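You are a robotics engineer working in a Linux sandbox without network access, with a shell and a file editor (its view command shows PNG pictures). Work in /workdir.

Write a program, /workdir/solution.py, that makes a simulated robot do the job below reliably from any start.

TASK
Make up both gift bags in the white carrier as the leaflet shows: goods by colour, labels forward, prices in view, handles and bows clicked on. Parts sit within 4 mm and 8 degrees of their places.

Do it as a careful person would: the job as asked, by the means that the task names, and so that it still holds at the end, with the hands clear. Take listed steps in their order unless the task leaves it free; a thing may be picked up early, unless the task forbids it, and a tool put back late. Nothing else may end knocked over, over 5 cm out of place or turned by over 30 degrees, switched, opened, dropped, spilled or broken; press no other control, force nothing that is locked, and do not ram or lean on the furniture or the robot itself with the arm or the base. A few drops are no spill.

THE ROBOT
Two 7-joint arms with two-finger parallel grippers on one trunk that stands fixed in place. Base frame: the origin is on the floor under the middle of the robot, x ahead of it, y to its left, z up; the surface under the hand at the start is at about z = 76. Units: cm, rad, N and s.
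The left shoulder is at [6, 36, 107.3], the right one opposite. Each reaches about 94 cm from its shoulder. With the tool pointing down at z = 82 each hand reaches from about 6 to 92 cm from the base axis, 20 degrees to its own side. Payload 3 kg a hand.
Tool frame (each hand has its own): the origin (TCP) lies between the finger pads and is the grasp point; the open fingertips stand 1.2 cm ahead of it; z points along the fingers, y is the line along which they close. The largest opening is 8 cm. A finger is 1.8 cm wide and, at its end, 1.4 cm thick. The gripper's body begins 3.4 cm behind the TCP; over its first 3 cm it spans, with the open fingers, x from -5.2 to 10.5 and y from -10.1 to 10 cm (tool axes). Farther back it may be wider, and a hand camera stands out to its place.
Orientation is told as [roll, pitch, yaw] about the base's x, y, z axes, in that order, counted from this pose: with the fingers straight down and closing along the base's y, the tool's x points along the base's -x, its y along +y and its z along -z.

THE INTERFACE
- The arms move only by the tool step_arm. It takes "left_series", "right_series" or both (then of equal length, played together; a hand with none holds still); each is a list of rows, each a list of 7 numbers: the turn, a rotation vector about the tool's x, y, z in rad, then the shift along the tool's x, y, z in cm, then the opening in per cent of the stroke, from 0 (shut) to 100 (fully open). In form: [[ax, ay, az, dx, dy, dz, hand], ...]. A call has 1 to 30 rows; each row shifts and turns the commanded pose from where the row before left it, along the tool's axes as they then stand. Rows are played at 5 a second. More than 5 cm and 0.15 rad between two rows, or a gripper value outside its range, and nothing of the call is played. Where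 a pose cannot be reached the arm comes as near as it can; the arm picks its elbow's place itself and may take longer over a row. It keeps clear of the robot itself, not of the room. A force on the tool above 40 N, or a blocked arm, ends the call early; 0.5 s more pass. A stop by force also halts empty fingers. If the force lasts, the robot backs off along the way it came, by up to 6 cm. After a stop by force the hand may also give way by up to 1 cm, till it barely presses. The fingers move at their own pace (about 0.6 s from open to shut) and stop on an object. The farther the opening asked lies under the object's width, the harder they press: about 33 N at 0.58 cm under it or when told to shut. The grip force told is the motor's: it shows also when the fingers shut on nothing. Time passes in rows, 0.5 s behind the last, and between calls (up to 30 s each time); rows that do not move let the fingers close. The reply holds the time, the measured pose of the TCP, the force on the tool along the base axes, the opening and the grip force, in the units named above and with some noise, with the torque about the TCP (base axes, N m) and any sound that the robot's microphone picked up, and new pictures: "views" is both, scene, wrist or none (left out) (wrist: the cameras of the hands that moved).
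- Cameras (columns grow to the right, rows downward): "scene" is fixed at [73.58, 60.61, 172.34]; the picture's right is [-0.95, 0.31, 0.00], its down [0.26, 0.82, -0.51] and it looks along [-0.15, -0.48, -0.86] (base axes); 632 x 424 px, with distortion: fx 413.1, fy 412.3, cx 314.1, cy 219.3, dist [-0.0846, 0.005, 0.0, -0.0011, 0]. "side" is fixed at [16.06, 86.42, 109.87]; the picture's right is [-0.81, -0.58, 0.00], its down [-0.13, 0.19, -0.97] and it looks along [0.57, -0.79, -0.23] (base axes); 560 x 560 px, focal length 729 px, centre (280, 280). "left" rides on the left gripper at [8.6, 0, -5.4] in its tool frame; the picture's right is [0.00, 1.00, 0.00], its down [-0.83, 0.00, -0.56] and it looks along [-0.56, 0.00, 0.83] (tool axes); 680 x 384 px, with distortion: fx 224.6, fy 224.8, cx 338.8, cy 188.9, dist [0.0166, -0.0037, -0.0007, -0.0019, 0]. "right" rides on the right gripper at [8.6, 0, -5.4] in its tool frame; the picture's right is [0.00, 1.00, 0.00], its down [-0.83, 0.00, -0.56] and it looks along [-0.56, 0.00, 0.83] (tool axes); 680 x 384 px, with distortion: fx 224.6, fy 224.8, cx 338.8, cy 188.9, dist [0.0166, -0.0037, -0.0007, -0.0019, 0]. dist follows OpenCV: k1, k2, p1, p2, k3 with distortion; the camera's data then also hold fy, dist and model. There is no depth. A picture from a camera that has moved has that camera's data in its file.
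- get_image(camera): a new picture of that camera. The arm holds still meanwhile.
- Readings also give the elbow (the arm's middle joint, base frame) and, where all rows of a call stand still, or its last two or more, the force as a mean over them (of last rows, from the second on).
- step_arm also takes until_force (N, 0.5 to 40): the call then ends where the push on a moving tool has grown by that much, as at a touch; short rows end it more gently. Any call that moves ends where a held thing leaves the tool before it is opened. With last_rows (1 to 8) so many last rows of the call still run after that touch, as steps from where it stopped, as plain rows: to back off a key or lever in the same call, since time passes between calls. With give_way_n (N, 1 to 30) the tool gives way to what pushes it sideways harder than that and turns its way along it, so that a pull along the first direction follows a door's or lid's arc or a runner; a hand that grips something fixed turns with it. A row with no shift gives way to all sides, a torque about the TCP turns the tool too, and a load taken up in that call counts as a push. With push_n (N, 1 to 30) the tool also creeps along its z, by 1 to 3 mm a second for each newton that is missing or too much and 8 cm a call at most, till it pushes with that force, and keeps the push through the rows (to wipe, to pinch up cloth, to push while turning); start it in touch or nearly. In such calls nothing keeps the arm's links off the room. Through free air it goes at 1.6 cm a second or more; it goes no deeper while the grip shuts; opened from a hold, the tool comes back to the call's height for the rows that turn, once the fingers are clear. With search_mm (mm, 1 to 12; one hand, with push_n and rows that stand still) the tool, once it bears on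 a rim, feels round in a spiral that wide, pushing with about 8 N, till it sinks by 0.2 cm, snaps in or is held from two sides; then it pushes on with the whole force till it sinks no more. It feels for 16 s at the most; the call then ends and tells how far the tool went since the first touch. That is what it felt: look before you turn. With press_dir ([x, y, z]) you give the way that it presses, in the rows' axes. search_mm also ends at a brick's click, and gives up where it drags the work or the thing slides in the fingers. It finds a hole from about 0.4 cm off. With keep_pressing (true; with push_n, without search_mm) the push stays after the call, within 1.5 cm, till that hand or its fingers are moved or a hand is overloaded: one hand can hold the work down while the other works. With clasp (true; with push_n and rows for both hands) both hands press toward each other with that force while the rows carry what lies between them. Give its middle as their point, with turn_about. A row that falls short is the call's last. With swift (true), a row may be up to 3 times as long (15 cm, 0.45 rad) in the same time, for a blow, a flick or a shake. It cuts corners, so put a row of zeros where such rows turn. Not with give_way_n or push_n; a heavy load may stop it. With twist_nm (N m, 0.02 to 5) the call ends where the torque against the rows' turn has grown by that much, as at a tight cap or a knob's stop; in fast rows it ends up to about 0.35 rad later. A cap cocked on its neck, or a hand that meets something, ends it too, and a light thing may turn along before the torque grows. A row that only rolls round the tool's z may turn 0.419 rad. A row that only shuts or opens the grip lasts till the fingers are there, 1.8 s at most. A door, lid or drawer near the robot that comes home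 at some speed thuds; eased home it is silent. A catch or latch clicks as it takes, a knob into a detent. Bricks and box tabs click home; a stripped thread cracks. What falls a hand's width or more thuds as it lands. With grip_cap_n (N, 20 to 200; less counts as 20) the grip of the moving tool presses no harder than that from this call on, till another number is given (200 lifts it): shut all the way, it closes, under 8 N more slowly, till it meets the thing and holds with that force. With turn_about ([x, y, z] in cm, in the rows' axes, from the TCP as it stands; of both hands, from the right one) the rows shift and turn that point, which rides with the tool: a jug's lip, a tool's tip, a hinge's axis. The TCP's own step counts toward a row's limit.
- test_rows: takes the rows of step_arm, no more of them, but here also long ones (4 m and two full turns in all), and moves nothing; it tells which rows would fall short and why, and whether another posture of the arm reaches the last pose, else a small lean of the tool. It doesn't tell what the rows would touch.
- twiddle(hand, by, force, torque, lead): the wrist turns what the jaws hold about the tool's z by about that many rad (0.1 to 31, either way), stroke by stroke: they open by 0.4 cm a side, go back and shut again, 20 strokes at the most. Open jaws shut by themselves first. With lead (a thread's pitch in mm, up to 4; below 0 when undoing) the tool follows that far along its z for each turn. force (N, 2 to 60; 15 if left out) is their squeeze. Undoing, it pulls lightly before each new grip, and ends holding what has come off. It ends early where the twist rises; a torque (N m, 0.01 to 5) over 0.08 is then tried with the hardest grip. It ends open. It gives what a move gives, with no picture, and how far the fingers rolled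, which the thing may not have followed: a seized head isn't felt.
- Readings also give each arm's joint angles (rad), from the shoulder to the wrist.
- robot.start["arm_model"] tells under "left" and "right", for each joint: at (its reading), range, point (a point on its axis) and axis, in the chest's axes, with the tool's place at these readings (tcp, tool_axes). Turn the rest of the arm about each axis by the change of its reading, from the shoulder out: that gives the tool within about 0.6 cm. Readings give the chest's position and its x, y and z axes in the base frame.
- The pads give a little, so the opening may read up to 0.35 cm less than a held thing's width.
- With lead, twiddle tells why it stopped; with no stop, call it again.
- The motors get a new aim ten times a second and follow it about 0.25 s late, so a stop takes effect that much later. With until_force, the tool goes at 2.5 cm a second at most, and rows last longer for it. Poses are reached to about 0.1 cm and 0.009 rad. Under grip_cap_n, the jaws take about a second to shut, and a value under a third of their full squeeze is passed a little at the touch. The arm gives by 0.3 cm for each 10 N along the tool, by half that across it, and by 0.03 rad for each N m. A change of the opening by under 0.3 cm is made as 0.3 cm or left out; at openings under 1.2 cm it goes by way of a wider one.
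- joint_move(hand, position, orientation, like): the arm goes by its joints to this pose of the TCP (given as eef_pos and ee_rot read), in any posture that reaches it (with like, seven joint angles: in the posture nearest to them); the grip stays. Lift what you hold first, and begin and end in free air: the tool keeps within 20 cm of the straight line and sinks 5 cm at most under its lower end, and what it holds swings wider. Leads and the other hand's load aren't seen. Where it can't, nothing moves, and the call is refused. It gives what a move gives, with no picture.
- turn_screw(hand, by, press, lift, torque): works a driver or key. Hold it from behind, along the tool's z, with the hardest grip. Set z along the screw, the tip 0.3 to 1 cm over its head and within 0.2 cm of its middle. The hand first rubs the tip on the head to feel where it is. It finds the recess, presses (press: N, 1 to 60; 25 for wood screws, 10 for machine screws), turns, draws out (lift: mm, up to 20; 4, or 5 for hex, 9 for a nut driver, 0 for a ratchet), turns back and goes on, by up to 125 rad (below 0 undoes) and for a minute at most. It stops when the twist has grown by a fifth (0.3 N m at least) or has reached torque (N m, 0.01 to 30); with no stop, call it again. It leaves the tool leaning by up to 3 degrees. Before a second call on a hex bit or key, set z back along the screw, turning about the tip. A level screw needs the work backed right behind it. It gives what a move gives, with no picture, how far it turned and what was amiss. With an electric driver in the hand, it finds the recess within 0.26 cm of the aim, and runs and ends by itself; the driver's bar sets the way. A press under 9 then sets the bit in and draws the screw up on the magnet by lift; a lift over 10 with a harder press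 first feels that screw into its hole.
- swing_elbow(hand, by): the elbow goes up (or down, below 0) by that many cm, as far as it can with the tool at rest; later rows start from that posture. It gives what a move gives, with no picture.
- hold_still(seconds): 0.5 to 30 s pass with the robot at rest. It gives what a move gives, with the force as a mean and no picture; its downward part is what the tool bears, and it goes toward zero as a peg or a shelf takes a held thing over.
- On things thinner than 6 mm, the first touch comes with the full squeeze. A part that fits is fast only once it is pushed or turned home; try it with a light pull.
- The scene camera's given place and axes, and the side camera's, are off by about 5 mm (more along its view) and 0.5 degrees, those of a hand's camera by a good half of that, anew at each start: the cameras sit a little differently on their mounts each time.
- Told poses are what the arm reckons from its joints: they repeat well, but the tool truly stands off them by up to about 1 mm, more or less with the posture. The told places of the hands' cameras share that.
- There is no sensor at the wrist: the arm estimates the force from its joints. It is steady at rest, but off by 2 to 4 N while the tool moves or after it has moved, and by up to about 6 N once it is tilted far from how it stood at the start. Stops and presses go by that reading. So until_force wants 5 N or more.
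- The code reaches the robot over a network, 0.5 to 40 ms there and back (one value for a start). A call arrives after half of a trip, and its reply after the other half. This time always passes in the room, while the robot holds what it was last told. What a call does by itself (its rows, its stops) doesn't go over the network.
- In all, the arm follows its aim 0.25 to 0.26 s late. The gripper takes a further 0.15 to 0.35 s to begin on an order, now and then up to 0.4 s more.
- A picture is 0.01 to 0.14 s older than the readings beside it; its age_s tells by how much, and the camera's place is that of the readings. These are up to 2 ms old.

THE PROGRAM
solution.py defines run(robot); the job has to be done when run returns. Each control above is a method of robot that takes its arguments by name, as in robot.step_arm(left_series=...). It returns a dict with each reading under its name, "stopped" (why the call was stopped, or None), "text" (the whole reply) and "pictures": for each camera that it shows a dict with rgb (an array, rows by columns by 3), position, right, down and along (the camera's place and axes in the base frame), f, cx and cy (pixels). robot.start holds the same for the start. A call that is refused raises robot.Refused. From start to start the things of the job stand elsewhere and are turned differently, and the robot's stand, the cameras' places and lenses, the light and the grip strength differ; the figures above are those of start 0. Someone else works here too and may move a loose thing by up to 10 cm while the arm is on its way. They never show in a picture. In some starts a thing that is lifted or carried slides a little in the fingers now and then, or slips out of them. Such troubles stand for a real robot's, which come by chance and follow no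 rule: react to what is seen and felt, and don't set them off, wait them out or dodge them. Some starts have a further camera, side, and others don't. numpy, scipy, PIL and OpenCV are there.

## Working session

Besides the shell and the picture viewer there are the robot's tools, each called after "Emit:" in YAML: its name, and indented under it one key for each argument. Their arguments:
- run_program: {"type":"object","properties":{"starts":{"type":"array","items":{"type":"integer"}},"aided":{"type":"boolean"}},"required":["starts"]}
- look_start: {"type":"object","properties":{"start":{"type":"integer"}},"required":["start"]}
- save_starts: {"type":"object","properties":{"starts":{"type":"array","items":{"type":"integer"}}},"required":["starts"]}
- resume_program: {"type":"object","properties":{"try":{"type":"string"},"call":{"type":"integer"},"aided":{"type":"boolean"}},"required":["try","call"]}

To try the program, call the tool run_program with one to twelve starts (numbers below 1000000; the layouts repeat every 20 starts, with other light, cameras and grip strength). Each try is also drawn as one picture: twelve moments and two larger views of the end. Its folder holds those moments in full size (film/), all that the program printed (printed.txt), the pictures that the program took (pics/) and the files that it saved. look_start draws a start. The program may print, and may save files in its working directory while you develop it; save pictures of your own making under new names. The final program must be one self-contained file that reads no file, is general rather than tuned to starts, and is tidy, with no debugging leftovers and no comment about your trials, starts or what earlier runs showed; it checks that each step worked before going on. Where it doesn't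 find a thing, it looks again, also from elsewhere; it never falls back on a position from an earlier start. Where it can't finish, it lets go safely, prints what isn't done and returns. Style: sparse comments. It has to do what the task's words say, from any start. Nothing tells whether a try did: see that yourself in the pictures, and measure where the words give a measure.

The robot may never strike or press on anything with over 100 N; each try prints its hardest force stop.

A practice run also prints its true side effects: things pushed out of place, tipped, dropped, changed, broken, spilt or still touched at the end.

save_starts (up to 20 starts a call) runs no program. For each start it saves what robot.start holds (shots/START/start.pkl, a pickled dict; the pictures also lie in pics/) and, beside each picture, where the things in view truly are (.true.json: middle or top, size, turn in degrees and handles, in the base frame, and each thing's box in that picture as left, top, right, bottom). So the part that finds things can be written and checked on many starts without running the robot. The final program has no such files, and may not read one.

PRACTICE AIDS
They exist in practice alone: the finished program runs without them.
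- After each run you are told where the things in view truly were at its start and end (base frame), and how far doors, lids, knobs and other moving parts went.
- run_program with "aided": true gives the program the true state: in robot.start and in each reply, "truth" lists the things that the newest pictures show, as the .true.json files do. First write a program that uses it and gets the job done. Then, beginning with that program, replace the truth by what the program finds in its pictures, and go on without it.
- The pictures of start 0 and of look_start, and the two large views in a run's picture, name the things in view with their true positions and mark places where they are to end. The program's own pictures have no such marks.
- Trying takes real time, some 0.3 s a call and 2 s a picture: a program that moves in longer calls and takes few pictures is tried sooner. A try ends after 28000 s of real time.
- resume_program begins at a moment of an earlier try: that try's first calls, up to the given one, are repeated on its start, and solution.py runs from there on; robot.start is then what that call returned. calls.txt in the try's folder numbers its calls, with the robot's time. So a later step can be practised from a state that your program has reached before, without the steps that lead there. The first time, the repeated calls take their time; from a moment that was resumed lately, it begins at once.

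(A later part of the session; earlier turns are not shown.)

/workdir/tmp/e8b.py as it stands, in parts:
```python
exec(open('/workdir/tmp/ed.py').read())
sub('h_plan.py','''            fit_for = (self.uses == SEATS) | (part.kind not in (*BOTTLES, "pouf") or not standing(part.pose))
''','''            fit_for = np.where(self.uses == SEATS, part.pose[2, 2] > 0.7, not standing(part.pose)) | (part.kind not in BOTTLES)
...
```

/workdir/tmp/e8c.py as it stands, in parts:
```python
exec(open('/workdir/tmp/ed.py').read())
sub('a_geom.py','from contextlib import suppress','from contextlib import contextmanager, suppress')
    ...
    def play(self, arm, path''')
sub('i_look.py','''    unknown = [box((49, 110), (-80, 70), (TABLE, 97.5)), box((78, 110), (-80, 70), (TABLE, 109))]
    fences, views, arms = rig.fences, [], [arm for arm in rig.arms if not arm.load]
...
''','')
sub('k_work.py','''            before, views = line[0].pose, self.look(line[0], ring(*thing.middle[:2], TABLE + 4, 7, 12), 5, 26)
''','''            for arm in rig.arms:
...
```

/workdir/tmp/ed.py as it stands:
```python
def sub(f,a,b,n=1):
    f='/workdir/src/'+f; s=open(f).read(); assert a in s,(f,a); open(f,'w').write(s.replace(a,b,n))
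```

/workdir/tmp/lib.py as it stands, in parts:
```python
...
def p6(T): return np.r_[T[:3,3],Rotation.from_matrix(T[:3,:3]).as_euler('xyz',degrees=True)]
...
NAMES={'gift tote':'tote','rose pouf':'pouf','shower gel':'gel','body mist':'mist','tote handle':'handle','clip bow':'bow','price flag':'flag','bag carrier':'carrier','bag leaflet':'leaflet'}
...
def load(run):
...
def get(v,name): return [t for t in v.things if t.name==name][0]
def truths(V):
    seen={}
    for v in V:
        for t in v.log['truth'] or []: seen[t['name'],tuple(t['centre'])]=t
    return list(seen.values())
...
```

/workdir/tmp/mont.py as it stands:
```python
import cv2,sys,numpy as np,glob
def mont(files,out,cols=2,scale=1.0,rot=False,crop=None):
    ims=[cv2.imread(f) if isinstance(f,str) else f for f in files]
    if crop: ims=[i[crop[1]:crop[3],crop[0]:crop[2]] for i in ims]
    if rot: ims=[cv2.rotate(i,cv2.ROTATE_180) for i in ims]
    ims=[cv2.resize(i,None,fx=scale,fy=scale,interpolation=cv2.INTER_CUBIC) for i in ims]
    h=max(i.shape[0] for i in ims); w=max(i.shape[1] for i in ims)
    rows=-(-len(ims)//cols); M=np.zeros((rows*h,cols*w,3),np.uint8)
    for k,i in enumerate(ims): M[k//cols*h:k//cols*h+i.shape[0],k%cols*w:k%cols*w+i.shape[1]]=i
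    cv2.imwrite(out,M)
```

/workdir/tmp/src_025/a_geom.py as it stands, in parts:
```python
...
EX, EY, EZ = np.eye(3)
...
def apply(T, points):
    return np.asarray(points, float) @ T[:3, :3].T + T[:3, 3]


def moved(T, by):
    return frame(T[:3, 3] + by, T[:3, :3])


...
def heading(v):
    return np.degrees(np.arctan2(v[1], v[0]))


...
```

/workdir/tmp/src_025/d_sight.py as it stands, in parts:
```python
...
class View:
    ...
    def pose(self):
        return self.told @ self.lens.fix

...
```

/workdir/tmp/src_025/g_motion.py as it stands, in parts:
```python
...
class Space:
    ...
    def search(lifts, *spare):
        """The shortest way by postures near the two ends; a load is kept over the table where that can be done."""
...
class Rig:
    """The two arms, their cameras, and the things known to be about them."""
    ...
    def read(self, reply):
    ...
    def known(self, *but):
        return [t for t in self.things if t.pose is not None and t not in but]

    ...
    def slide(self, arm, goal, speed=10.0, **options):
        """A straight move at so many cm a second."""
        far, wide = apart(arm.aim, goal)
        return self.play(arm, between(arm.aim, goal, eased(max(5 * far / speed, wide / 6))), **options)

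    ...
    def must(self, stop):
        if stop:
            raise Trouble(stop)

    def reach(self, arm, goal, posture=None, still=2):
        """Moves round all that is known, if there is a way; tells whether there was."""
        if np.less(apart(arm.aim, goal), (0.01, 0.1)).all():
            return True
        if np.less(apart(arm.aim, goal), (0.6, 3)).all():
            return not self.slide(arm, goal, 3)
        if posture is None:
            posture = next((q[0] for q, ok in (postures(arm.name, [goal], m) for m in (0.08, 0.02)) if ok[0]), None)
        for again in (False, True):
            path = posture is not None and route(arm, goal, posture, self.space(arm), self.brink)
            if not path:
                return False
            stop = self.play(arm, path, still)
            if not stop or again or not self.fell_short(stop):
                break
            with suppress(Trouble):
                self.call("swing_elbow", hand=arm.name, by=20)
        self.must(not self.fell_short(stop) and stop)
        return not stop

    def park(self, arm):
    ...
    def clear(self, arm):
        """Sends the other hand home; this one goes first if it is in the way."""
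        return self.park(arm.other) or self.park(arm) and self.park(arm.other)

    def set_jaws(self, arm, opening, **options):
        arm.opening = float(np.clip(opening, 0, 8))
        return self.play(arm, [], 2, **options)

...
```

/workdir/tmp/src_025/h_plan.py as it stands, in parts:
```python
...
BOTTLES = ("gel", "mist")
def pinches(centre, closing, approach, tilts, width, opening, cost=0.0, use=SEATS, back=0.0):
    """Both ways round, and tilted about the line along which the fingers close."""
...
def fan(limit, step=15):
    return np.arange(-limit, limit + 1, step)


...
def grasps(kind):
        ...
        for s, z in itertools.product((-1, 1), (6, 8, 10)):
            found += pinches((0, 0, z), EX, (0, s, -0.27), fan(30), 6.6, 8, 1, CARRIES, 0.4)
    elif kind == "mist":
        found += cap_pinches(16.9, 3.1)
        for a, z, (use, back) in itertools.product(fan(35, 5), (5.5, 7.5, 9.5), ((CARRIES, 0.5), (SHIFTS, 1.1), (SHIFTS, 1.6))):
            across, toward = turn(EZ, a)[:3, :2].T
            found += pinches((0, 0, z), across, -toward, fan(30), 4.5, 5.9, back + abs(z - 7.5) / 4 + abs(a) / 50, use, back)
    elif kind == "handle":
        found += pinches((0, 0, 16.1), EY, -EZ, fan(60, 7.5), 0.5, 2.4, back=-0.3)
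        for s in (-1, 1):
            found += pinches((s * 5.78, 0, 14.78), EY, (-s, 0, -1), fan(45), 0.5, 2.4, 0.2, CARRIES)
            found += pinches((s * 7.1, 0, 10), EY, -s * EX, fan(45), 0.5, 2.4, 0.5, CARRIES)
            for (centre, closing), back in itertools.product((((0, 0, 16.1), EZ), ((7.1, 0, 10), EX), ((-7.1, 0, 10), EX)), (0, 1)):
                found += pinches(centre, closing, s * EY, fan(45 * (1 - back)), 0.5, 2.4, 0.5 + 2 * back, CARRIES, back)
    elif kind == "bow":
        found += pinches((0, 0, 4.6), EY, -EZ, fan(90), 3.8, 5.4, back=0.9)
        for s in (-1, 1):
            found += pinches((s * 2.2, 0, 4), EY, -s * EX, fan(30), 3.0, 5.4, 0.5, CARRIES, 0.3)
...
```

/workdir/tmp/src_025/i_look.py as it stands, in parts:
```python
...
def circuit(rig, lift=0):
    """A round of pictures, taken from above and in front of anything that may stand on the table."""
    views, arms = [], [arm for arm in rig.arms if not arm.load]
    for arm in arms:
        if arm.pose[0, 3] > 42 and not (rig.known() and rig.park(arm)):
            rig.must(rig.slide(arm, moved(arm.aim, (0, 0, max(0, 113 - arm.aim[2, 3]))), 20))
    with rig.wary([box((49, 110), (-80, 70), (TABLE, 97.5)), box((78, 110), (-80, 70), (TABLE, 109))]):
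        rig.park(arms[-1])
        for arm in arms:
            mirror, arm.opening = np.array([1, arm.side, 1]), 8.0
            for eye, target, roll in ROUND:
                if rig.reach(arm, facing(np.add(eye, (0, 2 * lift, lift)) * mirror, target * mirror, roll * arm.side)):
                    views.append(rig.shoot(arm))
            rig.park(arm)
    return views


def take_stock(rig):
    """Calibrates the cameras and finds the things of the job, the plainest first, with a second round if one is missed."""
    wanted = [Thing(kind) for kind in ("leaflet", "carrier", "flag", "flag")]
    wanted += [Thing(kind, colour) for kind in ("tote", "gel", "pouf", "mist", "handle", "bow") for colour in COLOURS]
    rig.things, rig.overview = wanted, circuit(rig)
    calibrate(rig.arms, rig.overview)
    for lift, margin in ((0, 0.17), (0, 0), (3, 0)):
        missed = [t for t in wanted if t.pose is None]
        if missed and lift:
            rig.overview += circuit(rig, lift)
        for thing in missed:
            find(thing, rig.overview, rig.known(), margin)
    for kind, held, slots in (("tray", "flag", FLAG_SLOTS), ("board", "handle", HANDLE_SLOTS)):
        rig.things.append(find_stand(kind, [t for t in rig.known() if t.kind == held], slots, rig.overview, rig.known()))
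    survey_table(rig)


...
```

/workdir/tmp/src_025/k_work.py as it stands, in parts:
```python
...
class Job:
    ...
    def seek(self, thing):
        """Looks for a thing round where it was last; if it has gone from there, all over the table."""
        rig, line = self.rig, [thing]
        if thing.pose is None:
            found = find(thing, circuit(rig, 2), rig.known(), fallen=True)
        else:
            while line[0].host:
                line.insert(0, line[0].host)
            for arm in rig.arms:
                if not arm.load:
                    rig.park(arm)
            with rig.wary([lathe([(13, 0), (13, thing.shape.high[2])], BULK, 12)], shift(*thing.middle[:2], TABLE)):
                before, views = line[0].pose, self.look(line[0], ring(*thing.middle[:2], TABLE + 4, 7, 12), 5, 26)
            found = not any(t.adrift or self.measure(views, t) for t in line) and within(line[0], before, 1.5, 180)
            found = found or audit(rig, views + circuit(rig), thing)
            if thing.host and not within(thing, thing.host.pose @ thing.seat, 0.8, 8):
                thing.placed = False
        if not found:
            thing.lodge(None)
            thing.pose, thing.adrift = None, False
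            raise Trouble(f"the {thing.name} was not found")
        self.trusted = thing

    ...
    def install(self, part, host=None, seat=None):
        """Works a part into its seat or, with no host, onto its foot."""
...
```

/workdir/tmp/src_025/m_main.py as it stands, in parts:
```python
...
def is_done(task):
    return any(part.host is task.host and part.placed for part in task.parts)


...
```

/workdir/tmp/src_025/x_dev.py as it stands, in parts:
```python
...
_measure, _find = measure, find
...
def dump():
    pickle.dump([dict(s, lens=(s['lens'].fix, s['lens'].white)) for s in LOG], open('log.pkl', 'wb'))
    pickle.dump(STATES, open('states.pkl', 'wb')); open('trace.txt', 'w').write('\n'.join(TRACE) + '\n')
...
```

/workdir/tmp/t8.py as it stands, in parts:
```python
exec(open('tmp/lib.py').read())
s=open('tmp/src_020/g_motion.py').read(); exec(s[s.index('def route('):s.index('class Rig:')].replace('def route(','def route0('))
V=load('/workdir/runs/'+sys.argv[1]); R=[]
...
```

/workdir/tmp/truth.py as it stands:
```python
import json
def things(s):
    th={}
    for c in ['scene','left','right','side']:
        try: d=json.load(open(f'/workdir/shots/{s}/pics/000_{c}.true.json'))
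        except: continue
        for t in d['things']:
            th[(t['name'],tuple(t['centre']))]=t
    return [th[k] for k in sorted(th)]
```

View /workdir/runs/025_start165/film.png

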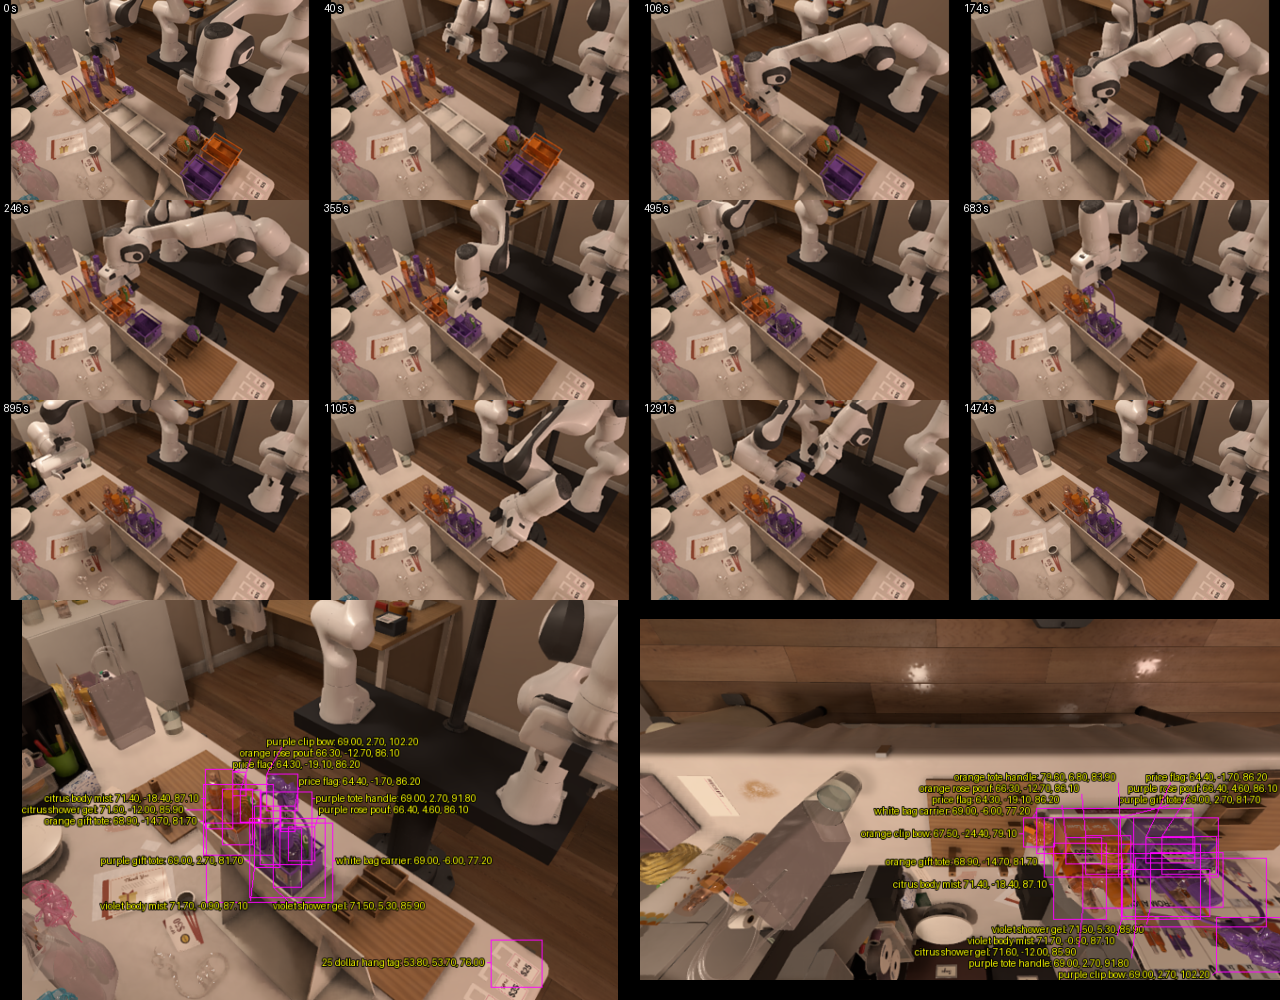

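```bash
cd /workdir && cat > tmp/drops.py <<'EOF'
import glob,re
for f in sorted(glob.glob('/workdir/runs/0[12][0-9]_start*/trace.txt')):
    r=int(f.split('/')[3][:3])
    if r<18 or r in (20,23): continue
    L=open(f).read().split('\n'); last=None; ctx=''
    for i,l in enumerate(L):
        if re.match(r' \w.* fetch ',l): ctx=l; k=i
        if 'slipped out' in l and '!!' in l and (last is None or i-last>3):
            last=i; calls=[x for x in L[k:i] if re.match(r'  #\d+ [\d.]+ ',x)]
            ev=[j for j,x in enumerate(calls) if 'left the tool' in x or 'thud' in x]
            shut=[j for j,x in enumerate(calls) if re.match(r'  #\d+ [\d.]+ . 2  ',x)]
            g=lambda x: re.search(r'#\d+ ([\d.]+).*?\[([^\]]*)\]',x).groups()
            e=calls[ev[0]] if ev else calls[-3]
            print(f.split('/')[3],ctx[:42].ljust(42),'| shut',g(calls[shut[0]]) if shut else None,'| drop',g(e),'thud'*('thud' in e), 'ok' if 'made up' in open(f.replace('trace','printed')).read() else 'FAIL')
EOF
python tmp/drops.py; cat tmp/slides.py | head -30
```

```text
018_start79  purple bow fetch left rest c11.9 w6.7 [1. | shut ('1007.3', ' 55.97 -11.14  79.15') | drop ('1007.3', ' 55.97 -11.14  79.15')  ok
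021_start125  orange bow fetch right rest c15.0 w5.4 [2 | shut ('1247.0', ' 63.6  -28.44  84.26') | drop ('1253.5', ' 65.31 -26.51  78.62')  ok
024_start139  purple bow fetch left rest c11.7 w6.7 [1. | shut ('1038.9', ' 55.92 -11.05  79.17') | drop ('1038.9', ' 55.92 -11.05  79.17')  ok
024_start139  orange bow fetch right rest c11.7 w6.9 [- | shut ('1695.9', ' 73.07 -25.61  79.31') | drop ('1697.6', ' 73.1  -25.54  82.03')  ok
import re,sys,glob
import numpy as np
for run in sys.argv[1:]:
  for f in sorted(glob.glob('/workdir/runs/%03d_*/trace.txt'%int(run))):
    ctx=None; out=[]
    for l in open(f):
        m=re.match(r' ((?:purple |orange )?\w+) (seat|hand_over|rest|fetch|verify|seek|inspect)',l)
        if m: ctx=m.groups(); first=True
        m=re.match(r'    fit \[.*?\] (.*?) s([\d./]+) n\d+ d \[(.*?)\|(.*?)\]',l)
        if m and ctx and ctx[1] in('seat','hand_over','rest') and m[1]==ctx[0] and first:
            first=False; d=np.array(m[3].split(),float); a=np.array(m[4].split(),float)
            if 'bow' not in m[1] and (np.linalg.norm(d)>0.38 or np.linalg.norm(a[:2])>3.5): out.append(f'{m[1]} {ctx[1]} {m[3]}|{m[4]}')
    print(f.split('/')[-2],'; '.join(out))
```

```bash
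cd /workdir && sed -i "s/if 'slipped out' in l and '!!' in l and (last is None or i-last>3):/if ('slipped out' in l or 'left the tool' in l) and (last is None or last<k):/; s/for x in L\[k:i\]/for x in L[k:i+1]/" tmp/drops.py && python tmp/drops.py; python tmp/slides.py 19 21 22 25 | awk 'NF>1' | cut -c1-260
```

```text
018_start65  orange bow fetch right rest c15.4 w5.4 [2 | shut ('1000.6', ' 65.28 -26.56  78.53') | drop ('1006.5', ' 61.02 -28.79  93.  ')  ok
018_start79  purple bow fetch left rest c11.9 w6.7 [1. | shut ('1007.3', ' 55.97 -11.14  79.15') | drop ('1007.3', ' 55.97 -11.14  79.15')  ok
019_start82  flag fetch left seat c1.3 w4.2 [0.00 -0.0 | shut ('295.5', '85.56 29.18 84.94') | drop ('297.0', '85.54 29.19 87.92')  ok
019_start86  purple pouf fetch left seat c0.7 w3.7 [0. | shut ('346.4', '61.13 32.62 84.45') | drop ('347.6', '61.12 32.6  87.62')  FAIL
019_start86  purple pouf fetch left seat c0.7 w3.7 [0. | shut ('437.2', '61.12 33.36 84.55') | drop ('438.8', '61.04 33.4  88.05')  FAIL
019_start98  purple pouf fetch left seat c0.7 w3.7 [0. | shut ('393.4', '63.38 22.65 84.56') | drop ('397.1', '70.59 12.12 94.09')  FAIL
021_start122  orange bow fetch right rest c12.3 w7.0 [- | shut ('1055.3', ' 72.43 -17.24  79.42') | drop ('1055.3', ' 72.43 -17.24  79.42')  ok
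021_start124  orange bow fetch right rest c12.6 w6.8 [- | shut ('1047.1', ' 73.79 -26.4   79.15') | drop ('1047.1', ' 73.79 -26.4   79.15')  ok
021_start125  orange gel fetch right seat c0.8 w3.6 [0. | shut ('587.6', ' 65.93 -47.65  92.21') | drop ('590.8', ' 67.51 -47.34 107.86')  ok
021_start125  orange bow fetch right rest c15.0 w5.4 [2 | shut ('1247.0', ' 63.6  -28.44  84.26') | drop ('1253.5', ' 65.31 -26.51  78.62')  ok
021_start130  orange bow fetch right rest c12.2 w6.7 [1 | shut ('954.4', ' 73.7  -25.83  79.84') | drop ('954.4', ' 73.7  -25.83  79.84')  ok
022_start159  orange handle fetch right seat c0.7 w0.5  | shut ('779.4', ' 80.23 -23.65  92.55') | drop ('780.7', ' 80.27 -23.66  96.39')  ok
022_start159  purple bow fetch left rest c11.9 w6.7 [1. | shut ('996.4', ' 56.   -11.08  79.21') | drop ('997.4', ' 55.96 -11.15  81.  ')  ok
024_start139  purple bow fetch left rest c11.7 w6.7 [1. | shut ('1038.9', ' 55.92 -11.05  79.17') | drop ('1038.9', ' 55.92 -11.05  79.17')  ok
024_start139  purple bow fetch right rest c12.8 w5.9 [- | shut ('1188.4', ' 59.2  -12.73  78.61') | drop ('1188.4', ' 59.2  -12.73  78.61')  ok
024_start139  orange bow fetch right rest c11.5 w6.9 [- | shut ('1532.0', ' 70.98 -25.6   79.25') | drop ('1533.7', ' 71.01 -25.49  82.7 ')  ok
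024_start139  orange bow fetch right rest c11.7 w6.9 [- | shut ('1695.9', ' 73.07 -25.61  79.31') | drop ('1697.6', ' 73.1  -25.54  82.03')  ok
024_start139  orange bow fetch right rest c11.5 w7.0 [- | shut ('1866.5', ' 66.96 -27.93  78.34') | drop ('1866.5', ' 66.96 -27.93  78.34')  ok
025_start164  purple gel fetch right seat c1.3 w3.6 [0. | shut ('390.2', ' 63.78 -42.25  92.01') | drop ('393.1', ' 65.3  -43.41 104.38')  ok
025_start165  orange handle fetch right seat c0.7 w0.5  | shut ('721.9', ' 81.47 -38.73  92.63') | drop ('726.8', ' 73.68 -20.61 113.95') thud FAIL
025_start170  purple handle fetch right pass c11.1 w0.5 | shut ('639.9', ' 85.99 -39.59  86.87') | drop ('709.8', ' 65.34  -1.67 102.47') thud ok
019_start82 orange gel seat -0.15 0.28 -2.54|1.4 1.0 -1.3; orange mist rest 0.14 -0.24 -0.07|4.3 -2.3 -0.5
019_start87 orange pouf seat -0.15 -0.07 -0.26|2.9 5.5 -9.3; orange handle seat 0.06 -0.06 0.71|-0.3 2.5 -0.2
019_start94 purple handle hand_over -0.08 0.24 -0.44|0.0 3.1 2.0
019_start96 flag seat 0.12 -0.09 -0.02|-3.4 -1.0 1.7
019_start98 orange handle hand_over -0.39 0.18 -0.81|-0.3 3.5 1.3
021_start120 purple mist seat -0.07 -0.01 -1.79|0.3 1.7 6.9
021_start121 purple tote seat -0.02 0.26 -0.51|4.7 -0.0 0.0
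021_start125 purple pouf seat -0.07 0.03 -0.09|1.2 5.2 -9.3; purple pouf seat -0.03 -0.03 -0.85|2.2 -0.1 -3.5
021_start126 purple handle seat -0.09 -0.05 -1.14|-0.6 -0.2 -0.0
022_start132 orange handle hand_over -0.30 0.00 -0.41|0.2 2.7 -0.4
022_start133 orange handle hand_over -0.03 -0.42 0.15|0.1 0.5 4.3
022_start134 orange pouf seat 0.17 0.25 -0.36|5.6 13.6 -9.8; orange pouf seat -0.07 -0.12 0.38|-6.0 -6.6 7.9
022_start135 orange gel seat -0.14 -0.36 0.10|-1.2 -0.1 -0.2
022_start136 orange pouf seat 0.42 0.06 0.12|0.8 0.2 0.4
022_start137 purple pouf seat 0.07 0.09 -0.11|0.5 5.8 -5.4
022_start146 purple gel seat -0.51 0.50 0.13|3.0 3.8 -4.3
025_start161 purple gel seat 0.63 0.31 1.24|-1.0 -4.4 11.5; purple gel seat 0.35 0.16 0.11|1.2 -2.7 1.5
025_start168 purple gel seat -1.34 1.32 0.42|12.1 9.7 5.0
025_start170 orange handle hand_over -0.09 0.10 -0.51|-0.2 -0.5 0.3; orange handle hand_over -0.08 0.03 -0.39|0.2 -0.1 -0.4
025_start171 orange tote seat 0.02 0.23 -3.10|-0.1 0.5 -0.4
```

```bash
cd /workdir && cat > tmp/edit11.py <<'EOF'
exec(open('/workdir/tmp/ed.py').read())
sub('h_plan.py','''        found += pinches((0, 0, 16.1), EY, -EZ, fan(60, 7.5), 0.5, 2.4, back=-0.3)
''','''        for depth in (1.9, 1.1, 0.3):
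            found += pinches((0, 0, 16.1), EY, -EZ, fan(60, 7.5), 0.5, 2.4, 0.8 * (1.9 - depth), back=-depth)
''')
sub('i_look.py','("tote", "gel", "pouf", "mist", "handle", "bow")','("tote", "mist", "gel", "pouf", "handle", "bow")')
sub('i_look.py','''    for arm in arms:
        if arm.pose[0, 3] > 42 and not (rig.known() and rig.park(arm)):
            rig.must(rig.slide(arm, moved(arm.aim, (0, 0, max(0, 113 - arm.aim[2, 3]))), 20))
''','''    if rig.known():
        rig.withdraw()
    for arm in arms:
        if arm.pose[0, 3] > 42:
            rig.must(rig.slide(arm, moved(arm.aim, (0, 0, max(0, 113 - arm.aim[2, 3]))), 20))
''')
sub('g_motion.py','''    def set_jaws(''','''    def withdraw(self):
        """Sends the empty hands home, in whichever order works."""
        for arm in self.arms * 2:
            if not arm.load:
                self.park(arm)

    def set_jaws(''')
sub('k_work.py','''            for arm in rig.arms:
                if not arm.load:
                    rig.park(arm)
''','''            rig.withdraw()
''')
sub('m_main.py','''    for arm in rig.arms:
        with suppress(Trouble):
            rig.clear(arm)
''','''    with suppress(Trouble):
        rig.withdraw()
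''')
EOF
python tmp/edit11.py
cat > tmp/r2.py <<'EOF'
_work = work
def work(rig, todo):
    job = Job(rig); task = [t for t in todo if t.stage == 4 and not is_done(t)][0]
    job.install(task.parts[0], task.host, task.seat)
EOF
./build.sh resume 025_start165 349 tmp/r2.py
```

```text
2432 solution.py
```

Emit:
resume_program:
  try: "025_start165"
  call: 349
  aided: true

```text
start 165: the program ran to its end; ended at 918 s after 94 calls; force stops 0; side effects: none; picture: runs/026_start165/film.png
truly, at the start (base frame, cm): white bag carrier middle [69.0, -6.0, 77.2], turned -90.0 degrees; purple gift tote middle [71.3, 36.2, 81.5], turned -89.0 degrees; violet shower gel middle [57.8, -47.6, 85.3], turned -91.0 degrees; violet body mist middle [67.6, -36.7, 86.5], turned 89.0 degrees; purple rose pouf middle [55.3, 20.9, 81.4], turned -89.0 degrees; price flag middle [69.9, 20.5, 81.5], turned -89.0 degrees; orange gift tote middle [57.5, 35.9, 81.5], turned -89.0 degrees; citrus shower gel middle [66.0, -47.8, 85.3], turned -91.0 degrees; citrus body mist middle [55.7, -38.6, 86.5], turned -87.0 degrees; orange rose pouf middle [62.9, 21.1, 81.4], turned -89.0 degrees; price flag middle [75.4, 20.6, 81.5], turned -89.0 degrees; purple tote handle middle [76.0, -38.5, 85.0], turned -91.0 degrees; purple clip bow middle [53.8, -26.6, 78.0], turned -117.0 degrees; orange tote handle middle [81.5, -38.6, 85.0], turned -91.0 degrees; orange clip bow middle [67.5, -24.1, 79.2], turned 173.0 degrees; bottle board middle [69.0, -38.4, 78.4], turned -91.0 degrees
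truly, at the end (base frame, cm): white bag carrier middle [69.0, -6.0, 77.2], turned -90.0 degrees; purple gift tote middle [69.0, 2.7, 81.7], turned -90.0 degrees; violet shower gel middle [71.5, 5.3, 85.9], turned -92.0 degrees; violet body mist middle [71.6, -0.9, 87.1], turned -90.0 degrees; purple rose pouf middle [66.4, 4.6, 86.1], turned -90.0 degrees; price flag middle [64.3, -19.1, 86.2], turned -90.0 degrees; orange gift tote middle [68.9, -14.7, 81.7], turned -90.0 degrees; citrus shower gel middle [71.6, -12.0, 85.9], turned -90.0 degrees; citrus body mist middle [71.4, -18.4, 87.1], turned -89.0 degrees; orange rose pouf middle [66.3, -12.7, 86.1], turned -90.0 degrees; price flag middle [64.4, -1.7, 86.2], turned -90.0 degrees; purple tote handle middle [69.0, 2.7, 91.8], turned -90.0 degrees; purple clip bow middle [53.8, -26.6, 78.0], turned -117.0 degrees; orange tote handle middle [81.5, -38.6, 85.0], turned -91.0 degrees; orange clip bow middle [67.5, -24.4, 79.1], turned 174.0 degrees; 25 dollar hang tag middle [53.8, 53.7, 76.0], turned 177.0 degrees
the orange handle could not be taken
the orange handle could not be taken
the orange handle could not be taken
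the orange handle could not be taken
the orange handle could not be taken
Not done: orange handle onto orange tote, purple bow onto purple handle, orange bow onto orange handle
real 954s calls 443
```

```bash
cd /workdir && grep -A11 "handle fetch" runs/026_start165/trace.txt | grep -v "view\|fit \[" | cut -c1-200 | head -40
```

```text
 orange handle fetch right seat c0.7 w0.5 [0.00 0.00 14.20|180.0 0.0 0.0]
  #350 711.7 l 11  [ 39.91  44.01 111.95] F [ 0.3 -0.8 -0.4] w 8.0 
  #351 715.6 r 17  [ 81.35 -38.71  96.83] F [-0.9  0.   0.1] w 2.4 
  #353 716.8 r 3  [ 81.4  -38.65  95.54] F [-1.5  1.3  2. ] w 2.4 
  #354 718.9 r 8 {'until_force': 7} [ 81.4  -38.66  92.44] F [-1.4  0.1 -0.1] w 2.4 
  #355 720.6 r 6 {'until_force': 6} [ 81.44 -38.66  90.84] F [-0.9 -0.5  0.4] w 2.4 
  #356 721.9 r 2  [ 81.44 -38.66  90.85] F [-0.9 -0.6  0.3] w 0.0 
  #357 723.2 r 2  [ 81.44 -38.66  90.85] F [-0.7 -0.6  0.3] w 2.4 
  #358 724.9 r 6  [ 81.39 -38.66  96.79] F [-1.6  1.2 -1.7] w 2.4 
   !! fetch Astray the orange handle could not be taken
--
 orange handle fetch right seat c0.7 w0.5 [-0.25 0.00 14.22|180.0 7.5 0.0]
  #372 760.0 r 6  [ 81.38 -39.05  96.74] F [-2.1 -0.2 -0.2] w 2.36 
  #374 761.1 r 3  [ 81.42 -39.02  95.42] F [-0.9  1.4  0. ] w 2.36 
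  #375 763.2 r 8 {'until_force': 7} [ 81.43 -38.69  92.36] F [ 1.7 -1.4  0.6] w 2.36 
  #376 764.9 r 6 {'until_force': 6} [ 81.5  -38.36  91.  ] F [-1.5  1.1  0.4] w 2.36 
  #377 766.2 r 2  [ 81.49 -38.37  91.  ] F [-1.3  1.1  0.2] w 0.0 
  #378 767.5 r 2  [ 81.49 -38.37  91.  ] F [-1.4  1.2  0.4] w 2.4 
  #379 769.2 r 6  [ 81.38 -39.17  96.74] F [0.1 0.4 0.5] w 2.4 
   !! fetch Astray the orange handle could not be taken
 orange handle seek
--
 orange handle fetch right seat c0.9 w0.5 [0.25 0.00 14.22|180.0 -7.5 0.0]
  #393 809.1 r 27  [ 81.36 -37.9   96.78] F [-0.8  1.9 -0.4] w 2.36 
  #395 810.2 r 3  [ 81.4  -38.31  95.38] F [-2.2 -0.2  0.3] w 2.36 
  #396 812.3 r 8 {'until_force': 7} [ 81.4  -38.85  92.42] F [-1.1 -0.2  1.4] w 2.36 
  #397 814.0 r 6 {'until_force': 6} [ 81.41 -39.01  90.89] F [-2.   1.2  3.2] w 2.36 
  #398 815.3 r 2  [ 81.41 -39.01  90.9 ] F [-1.2 -0.3  2.4] w 0.0 
  #399 816.6 r 2  [ 81.41 -39.01  90.9 ] F [-1.3 -0.3  2.3] w 2.4 
  #400 818.3 r 6  [ 81.35 -37.99  96.74] F [-0.6  1.7 -0.9] w 2.4 
   !! fetch Astray the orange handle could not be taken
 orange handle seek
--
 orange handle fetch right seat c0.9 w0.5 [-0.49 0.00 14.26|180.0 15.0 0.0]
  #414 858.7 r 28  [ 81.34 -39.47  96.66] F [-1.1  1.  -0.9] w 2.42 
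  #416 859.8 r 3  [ 81.46 -39.36  95.29] F [-2.3 -0.7  0.5] w 2.42 
  #417 861.7 r 7 {'until_force': 7} [ 81.44 -38.61  92.46] F [-1.7 -0.5 -0.7] w 2.42 
  #418 863.6 r 7 {'until_force': 6} [ 81.42 -38.21  90.94] F [-0.3 -1.3 -0.3] w 2.42 
  #419 865.1 r 2  [ 81.42 -38.22  90.93] F [-0.4 -1.1 -0.4] w 0.0 
  #420 866.4 r 2  [ 81.42 -38.22  90.93] F [-0.5 -1.2 -0.5] w 2.4 
```

```bash
cd /workdir && cat > tmp/edit11.py <<'EOF'
exec(open('/workdir/tmp/ed.py').read())
sub('h_plan.py','''        for depth in (1.9, 1.1, 0.3):
            found += pinches((0, 0, 16.1), EY, -EZ, fan(60, 7.5), 0.5, 2.4, 0.8 * (1.9 - depth), back=-depth)
''','''        found += pinches((0, 0, 16.1), EY, -EZ, fan(60, 7.5), 0.5, 2.4, back=-0.3)
''')
EOF
python tmp/edit11.py; cat tmp/ends.py; python tmp/ends.py 21 22 25 | tail -40
```

```text
import pickle,glob,sys,numpy as np,collections,os
W={'shower gel':(2.6,2.62,4.2),'body mist':(2.6,-3.66,5.4),'rose pouf':(-2.6,1.9,4.4),'price flag':(-4.4,-4.42,4.5),'tote handle':(0,0,10.1),'clip bow':(0,0,20.5)}
E=collections.defaultdict(list)
for run in sys.argv[1:]:
  for d in sorted(glob.glob(f'/workdir/runs/{run}_*')):
    if 'Both bags' not in open(d+'/printed.txt').read(): continue
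    L=pickle.load(open(d+'/log.pkl','rb')); last={}
    for s in L:
        for t in s['truth'] or []:
            k=t['name']
            if 'flag' in k:
                if abs(t['centre'][2]-86.2)>.5: continue
                k+=str(t['centre'][1]>last['white bag carrier']['centre'][1]-3)
            last[k]=t
    for c,names in (('purple',('purple','violet','price flagTrue')),('orange',('orange','citrus','price flagFalse'))):
        T=last[c+' gift tote']; a=np.radians(T['yaw']+90); R=np.array([[np.cos(a),np.sin(a),0],[-np.sin(a),np.cos(a),0],[0,0,1]])
        for k,t in last.items():
            for w,goal in W.items():
                if w in k and k.startswith(names) and 'empty' not in k:
                    e=R@(np.array(t['centre'])-T['centre'])-goal
                    if np.linalg.norm(e)<1.5: E[w].append((*e,(t['yaw']-T['yaw']+180)%360-180,t['tilt'] or 0,os.path.basename(d)+c[0]))
for w,a in E.items():
    A=np.array([x[:5] for x in a],float); n=np.linalg.norm(A[:,:3],axis=1)
    print(w,len(a),'mean',A.mean(0).round(2),'sd',A.std(0).round(2)); print('    worst',[(a[i][5],round(n[i],2),A[i,:3].round(2).tolist()) for i in np.argsort(-n)[:3]],'yaw',np.sort(np.abs(A[:,3]))[-4:],'tilt',np.sort(A[:,4])[-4:])
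```

```bash
cd /workdir && cat > tmp/surv.py <<'EOF'
import os; os.environ['OMP_NUM_THREADS']=os.environ['OPENBLAS_NUM_THREADS']='1'
exec(open('/workdir/tmp/lib.py').read()); cv2.setNumThreads(1)
for run in sys.argv[1:]:
    S=pickle.load(open(run+'/log.pkl','rb'))[:16]; tmpd='/tmp/s%d'%os.getpid(); os.makedirs(tmpd,exist_ok=True); pickle.dump(S,open(tmpd+'/log.pkl','wb'))
    V=load(tmpd); t0=time.time()
    TT=truths(V)
    rig=Rig.__new__(Rig); rig.arms=[]
    circuit=lambda rig,lift=0: [] if lift else V
    calibrate=lambda *a:None
    _ft=globals().get('_ft') or find_tinted; last={}
    def find_tinted(thing,*a):
        b=_ft(thing,*a); last[thing.name]=b.score if b else 0; return b
    take_stock(rig); out=[]
    for t in rig.things:
        if t.kind in('tray','board','leaflet'):
            if t.pose is None: out.append('NO '+t.name)
            continue
        if t.pose is None: out.append('NO '+t.name); continue
        c=[u for u in TT if any(n in u['name'] and k==t.kind for n,k in NAMES.items()) and {'purple':'purple','violet':'purple','orange':'orange','citrus':'orange'}.get(u['name'].split()[0])==t.colour]
        if not c: out.append('?'+t.name); continue
        u=min(c,key=lambda u:np.linalg.norm(u['centre']-t.middle)); e=np.linalg.norm(apply(t.pose,(0,0,u['size'][2]/2))-u['centre']); y=(heading(t.pose[:3,0])-u['yaw']+180)%360-180
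        if e>0.6 or abs(y)>12 and u['tilt']<5 and t.faced or t.kind in BOTTLES and last[t.name]<0.45: out.append('%s e%.1f y%.0f s%.2f'%(t.name,e,y,last.get(t.name,0)))
    print(run.split('/')[-1],'%.0fs'%(time.time()-t0),'; '.join(out),flush=True)
EOF
R=(runs/025_start* runs/022_start* runs/021_start* runs/019_start*); (python tmp/surv.py ${R[@]:0:24} > tmp/surv_a.txt 2>&1 &) ; (python tmp/surv.py ${R[@]:24} > tmp/surv_b.txt 2>&1 &); sleep 300; cat tmp/surv_?.txt
```

```text
025_start160 38s 
025_start161 41s 
025_start162 40s 
025_start163 46s 
025_start164 39s 
025_start165 48s 
021_start120 37s purple gel e0.0 y-2 s0.45
021_start121 37s 
021_start122 39s 
021_start123 47s 
021_start124 37s 
021_start125 44s purple gel e0.1 y-0 s0.44
021_start126 46s 
```

```bash
cd /workdir && python tmp/ends.py 021 022 025; sleep 420; cat tmp/surv_?.txt | awk 'NF>2'; cat tmp/surv_?.txt | wc -l
```

```text
shower gel 64 mean [ 0.03  0.05  0.   -0.25  0.  ] sd [0.08 0.1  0.   2.21 0.  ]
    worst [('021_start128o', np.float64(0.28), [-0.15, 0.24, 0.0]), ('025_start160o', np.float64(0.25), [0.05, 0.25, 0.0]), ('021_start124p', np.float64(0.25), [0.05, 0.25, 0.0])] yaw [4. 5. 5. 5.] tilt [0. 0. 0. 0.]
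body mist 64 mean [-0.04 -0.02 -0.   -0.19  0.  ] sd [0.09 0.09 0.   1.41 0.  ]
    worst [('021_start121o', np.float64(0.24), [0.2, -0.14, -0.0]), ('022_start138p', np.float64(0.24), [0.0, -0.24, -0.0]), ('022_start151o', np.float64(0.23), [-0.17, -0.16, -0.0])] yaw [3. 3. 3. 4.] tilt [0. 0. 0. 0.]
rose pouf 64 mean [ 0.02 -0.01 -0.   -0.28  0.  ] sd [0.11 0.09 0.   1.23 0.  ]
    worst [('021_start125p', np.float64(0.36), [0.3, -0.2, -0.0]), ('022_start138o', np.float64(0.32), [-0.3, -0.1, -0.0]), ('025_start164o', np.float64(0.23), [-0.13, 0.2, -0.0])] yaw [2. 3. 3. 3.] tilt [0. 0. 0. 0.]
tote handle 64 mean [ 0.   -0.   -0.    2.91  0.  ] sd [2.000e-02 0.000e+00 0.000e+00 2.219e+01 0.000e+00]
    worst [('021_start122p', np.float64(0.1), [0.1, 0.0, -0.0]), ('021_start127p', np.float64(0.1), [0.1, -0.01, -0.0]), ('021_start121p', np.float64(0.0), [0.0, 0.0, -0.0])] yaw [  1.   1.   1. 179.] tilt [0. 0. 0. 0.]
clip bow 64 mean [-0.02  0.    0.    0.78  0.  ] sd [0.04 0.   0.   1.18 0.  ]
    worst [('022_start135o', np.float64(0.1), [-0.1, 0.01, 0.0]), ('022_start132o', np.float64(0.1), [-0.1, 0.0, 0.0]), ('025_start163o', np.float64(0.1), [-0.1, -0.01, 0.0])] yaw [3. 3. 3. 3.] tilt [0. 0. 0. 0.]
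price flag 64 mean [-0.05  0.03  0.    0.    3.11] sd [0.2  0.06 0.   0.25 1.23]
    worst [('025_start164p', np.float64(0.36), [-0.35, 0.08, 0.0]), ('022_start159o', np.float64(0.32), [-0.3, 0.12, 0.0]), ('022_start136o', np.float64(0.32), [-0.3, 0.12, 0.0])] yaw [1. 1. 1. 1.] tilt [4. 4. 4. 4.]
025_start167 52s orange gel e0.1 y1 s0.45
025_start169 57s orange mist e26.1 y91 s0.36
022_start134 50s purple mist e0.2 y17 s0.51
021_start120 37s purple gel e0.0 y-2 s0.45
021_start125 44s purple gel e0.1 y-0 s0.44
021_start129 51s orange mist e0.1 y2 s0.43; orange gel e0.1 y3 s0.44
31
```

```bash
cd /workdir && grep "find" runs/025_start169/trace.txt | head -24 | cut -c1-150; cat > tmp/t11.py <<'EOF'
exec(open('/workdir/tmp/lib.py').read())
V=load('/workdir/runs/'+sys.argv[1])[:16]
rig=Rig.__new__(Rig); rig.arms=[]
circuit=lambda rig,lift=0: [] if lift else V
calibrate=lambda *a:None
_ref=refined; _find=find
def refined(thing,pose,views,others,spread,reach=10):
    b=_ref(thing,pose,views,others,spread,reach)
    if thing.kind in BOTTLES and thing.colour==sys.argv[2]: print('  ',thing.name,p6(pose),'->',p6(b.pose),'s%.2f n%d'%(b.score,b.support))
    return b
def find(t,*a):
    r=_find(t,*a); print(t.name,r); return r
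take_stock(rig)
EOF
python tmp/t11.py 025_start169 orange
```

```text
    find leaflet True s4.22 [83.25 19.72 76.00|-0.0 -0.2 -90.0]  
    find carrier True s2.23 [74.05 -1.12 76.01|0.2 -0.1 -90.0]  
    find flag True s1.95 [75.08 22.87 76.86|-2.3 0.2 -89.2]  
    find flag True s1.42 [80.69 22.84 76.87|-1.7 -0.2 -90.5]  
    find purple tote True s0.59 [76.86 38.57 76.71|0.0 -0.1 -89.8]  
    find orange tote True s0.59 [63.36 37.49 76.79|-0.0 -0.2 -98.7]  
    find purple gel True s0.61 [61.88 -41.07 76.93|-0.5 -0.0 -124.8]  
    find orange gel False s0.39   
    find purple pouf True s0.91 [60.58 23.56 76.77|-0.2 -0.1 -89.0]  
    find orange pouf True s0.91 [68.25 23.61 76.71|0.1 -0.2 -90.3]  
    find purple mist True s0.61 [70.04 -34.49 76.97|0.1 -0.0 -89.4]  
    find orange mist False s0.35   
    find purple handle True s0.60 [79.76 -33.60 76.82|-0.0 -0.1 -90.1]  
    find orange handle False s0.49   
    find purple bow True s0.59 [53.88 -27.73 76.78|72.8 7.4 122.6]  
    find orange bow False s0.51   
    find orange gel True s0.54 [70.06 -42.94 76.83|0.1 0.0 -88.1]  
    find orange mist True s0.47 [62.49 -17.25 76.13|-0.1 0.3 16.3]  
    find orange handle True s0.50 [84.98 -33.59 76.83|-1.0 -0.1 -90.2]  
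    find orange bow True s0.53 [70.39 -25.43 77.18|3.8 1.5 -92.0]  
    find purple bow True s0.45 [53.84 -27.64 76.88|72.2 7.2 122.7]  err [-0.03 -0.02  0.14] yaw -0.3 tilt 72.3/71
    find purple bow True s0.45 [53.93 -27.65 76.86|73.8 6.4 123.5]  err [-0.12 -0.    0.03] yaw -0.5 tilt 73.9/71
    find purple bow True s0.54 [56.97 -1.81 76.86|82.8 1.2 122.0]  err [-0.09  0.04  0.  ] yaw 1.0 tilt 82.8/80
    find orange bow True s0.46 [70.24 -25.26 77.51|1.8 2.3 -90.6]  err [-0.07 -0.1   0.1 ] yaw -0.6 tilt 2.9/0
leaflet True
carrier True
flag True
flag True
purple tote True
orange tote True
purple mist False
   orange mist [ 68.   23.6  76.1   0.    0.  165. ] -> [ 67.82  23.45  76.09   0.07  -0.29 140.28] s0.27 n464
   orange mist [ 70.4 -42.8  76.5   0.    0.  -75. ] -> [ 70.27 -42.82  76.04  -0.32  -0.42 -84.96] s0.29 n596
   orange mist [ 72.25  31.9   78.2   90.     0.   -30.  ] -> [ 72.77  32.07  79.8   93.49   9.37 -30.68] s0.26 n396
   orange mist [ 69.96  30.35  78.2   90.     0.   -15.  ] -> [ 70.13  30.37  77.43  86.24 -13.18 -12.54] s0.25 n387
   orange mist [ 67.24  17.25  78.2   90.     0.   165.  ] -> [ 66.66  17.64  80.84 102.21   6.07 163.65] s0.21 n225
orange mist False
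purple gel True
   orange gel [ 70.  -42.8  76.8   0.    0.  105. ] -> [ 70.46 -42.65  76.83  -1.73  -0.03 125.7 ] s0.34 n469
   orange gel [ 72.39  37.68  79.    90.     0.   -15.  ] -> [ 71.58  37.76  81.1   94.7    1.35 -11.38] s0.27 n277
   orange gel [ 68.4   9.8  79.   90.    0.  180. ] -> [  68.64    9.48   80.03   93.39   -0.66 -178.86] s0.16 n283
   orange gel [65.21 38.08 79.   90.    0.   15.  ] -> [64.01 38.16 79.23 90.6  22.21 16.12] s0.27 n280
   orange gel [  70.46  -42.65   76.83   -0.03    1.73 -144.3 ] -> [  70.34  -42.92   76.79    0.76    0.7  -122.22] s0.26 n489
   orange gel [ 70.46 -42.65  76.83  -1.25   1.21 170.68] -> [ 70.73 -42.67  76.86  -2.43   1.32 138.25] s0.31 n515
   orange gel [ 70.46 -42.65  76.83  -1.21  -1.24  80.71] -> [ 70.1  -42.72  76.83  -0.37  -0.88  95.4 ] s0.39 n477
orange gel False
purple pouf True
orange pouf True
purple handle True
orange handle False
purple bow True
orange bow False
purple mist True
   orange mist [ 70.4 -42.4  76.1   0.    0.  105. ] -> [ 70.17 -42.18  75.83   0.32  -0.28 103.37] s0.36 n450
   orange mist [ 80.5 -42.8  78.2  90.    0.  -90. ] -> [ 81.36 -43.09  78.9   90.07   1.3  -94.6 ] s0.27 n246
   orange mist [ 68.45 -43.96  78.2   90.     0.   105.  ] -> [ 67.85 -43.33  78.76  91.71  21.73 100.83] s0.27 n301
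   orange mist [ 64.45 -40.84  78.2   90.     0.    75.  ] -> [ 65.74 -40.66  79.66 100.6   21.7   76.25] s0.25 n233
   orange mist [ 70.17 -42.18  75.83   0.32  -0.28 103.37] -> [ 70.07 -41.94  75.83   0.24  -0.84 103.56] s0.33 n393
orange mist True
   orange gel [ 71.2 -44.   76.4   0.    0.   60. ] -> [ 69.93 -42.67  76.85   0.22  -1.04  97.04] s0.49 n328
   orange gel [ 98.  -62.4  76.8   0.    0.  -75. ] -> [ 96.88 -61.14  77.81   0.07  -0.13 -72.15] s0.11 n159
   orange gel [ 68.8 -45.2  76.8   0.    0.  165. ] -> [  70.36  -43.37   76.76    0.05    1.49 -131.29] s0.24 n120
   orange gel [  74.79  -39.68   78.6    90.      0.   -165.  ] -> [  74.86  -40.23   79.18   92.68    7.31 -166.49] s0.22 n237
   orange gel [ 74.79 -12.72  79.    90.     0.   -15.  ] -> [ 74.02 -12.37  79.65  90.67  16.26 -10.77] s0.18 n306
   orange gel [ 70.8 -10.6  79.   90.    0.    0. ] -> [ 71.31 -10.72  79.99  97.37  -9.51  -1.09] s0.16 n266
   orange gel [  69.93  -42.67   76.85   -1.04   -0.22 -172.96] -> [ 70.56 -42.52  76.92  -2.33   0.49 137.13] s0.45 n298
   orange gel [ 69.93 -42.67  76.85  -0.58  -0.89 142.04] -> [ 70.5  -42.6   76.83  -1.98   0.03 131.19] s0.50 n280
   orange gel [ 70.5  -42.6   76.83  -1.43  -1.38  86.21] -> [ 70.47 -42.49  76.83  -2.16  -0.58 124.84] s0.53 n257
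   orange gel [ 70.47 -42.49  76.83  -2.16  -0.58 124.84] -> [ 70.69 -42.44  76.82  -2.98   0.1  132.47] s0.56 n271
orange gel True
orange handle True
orange bow True
```

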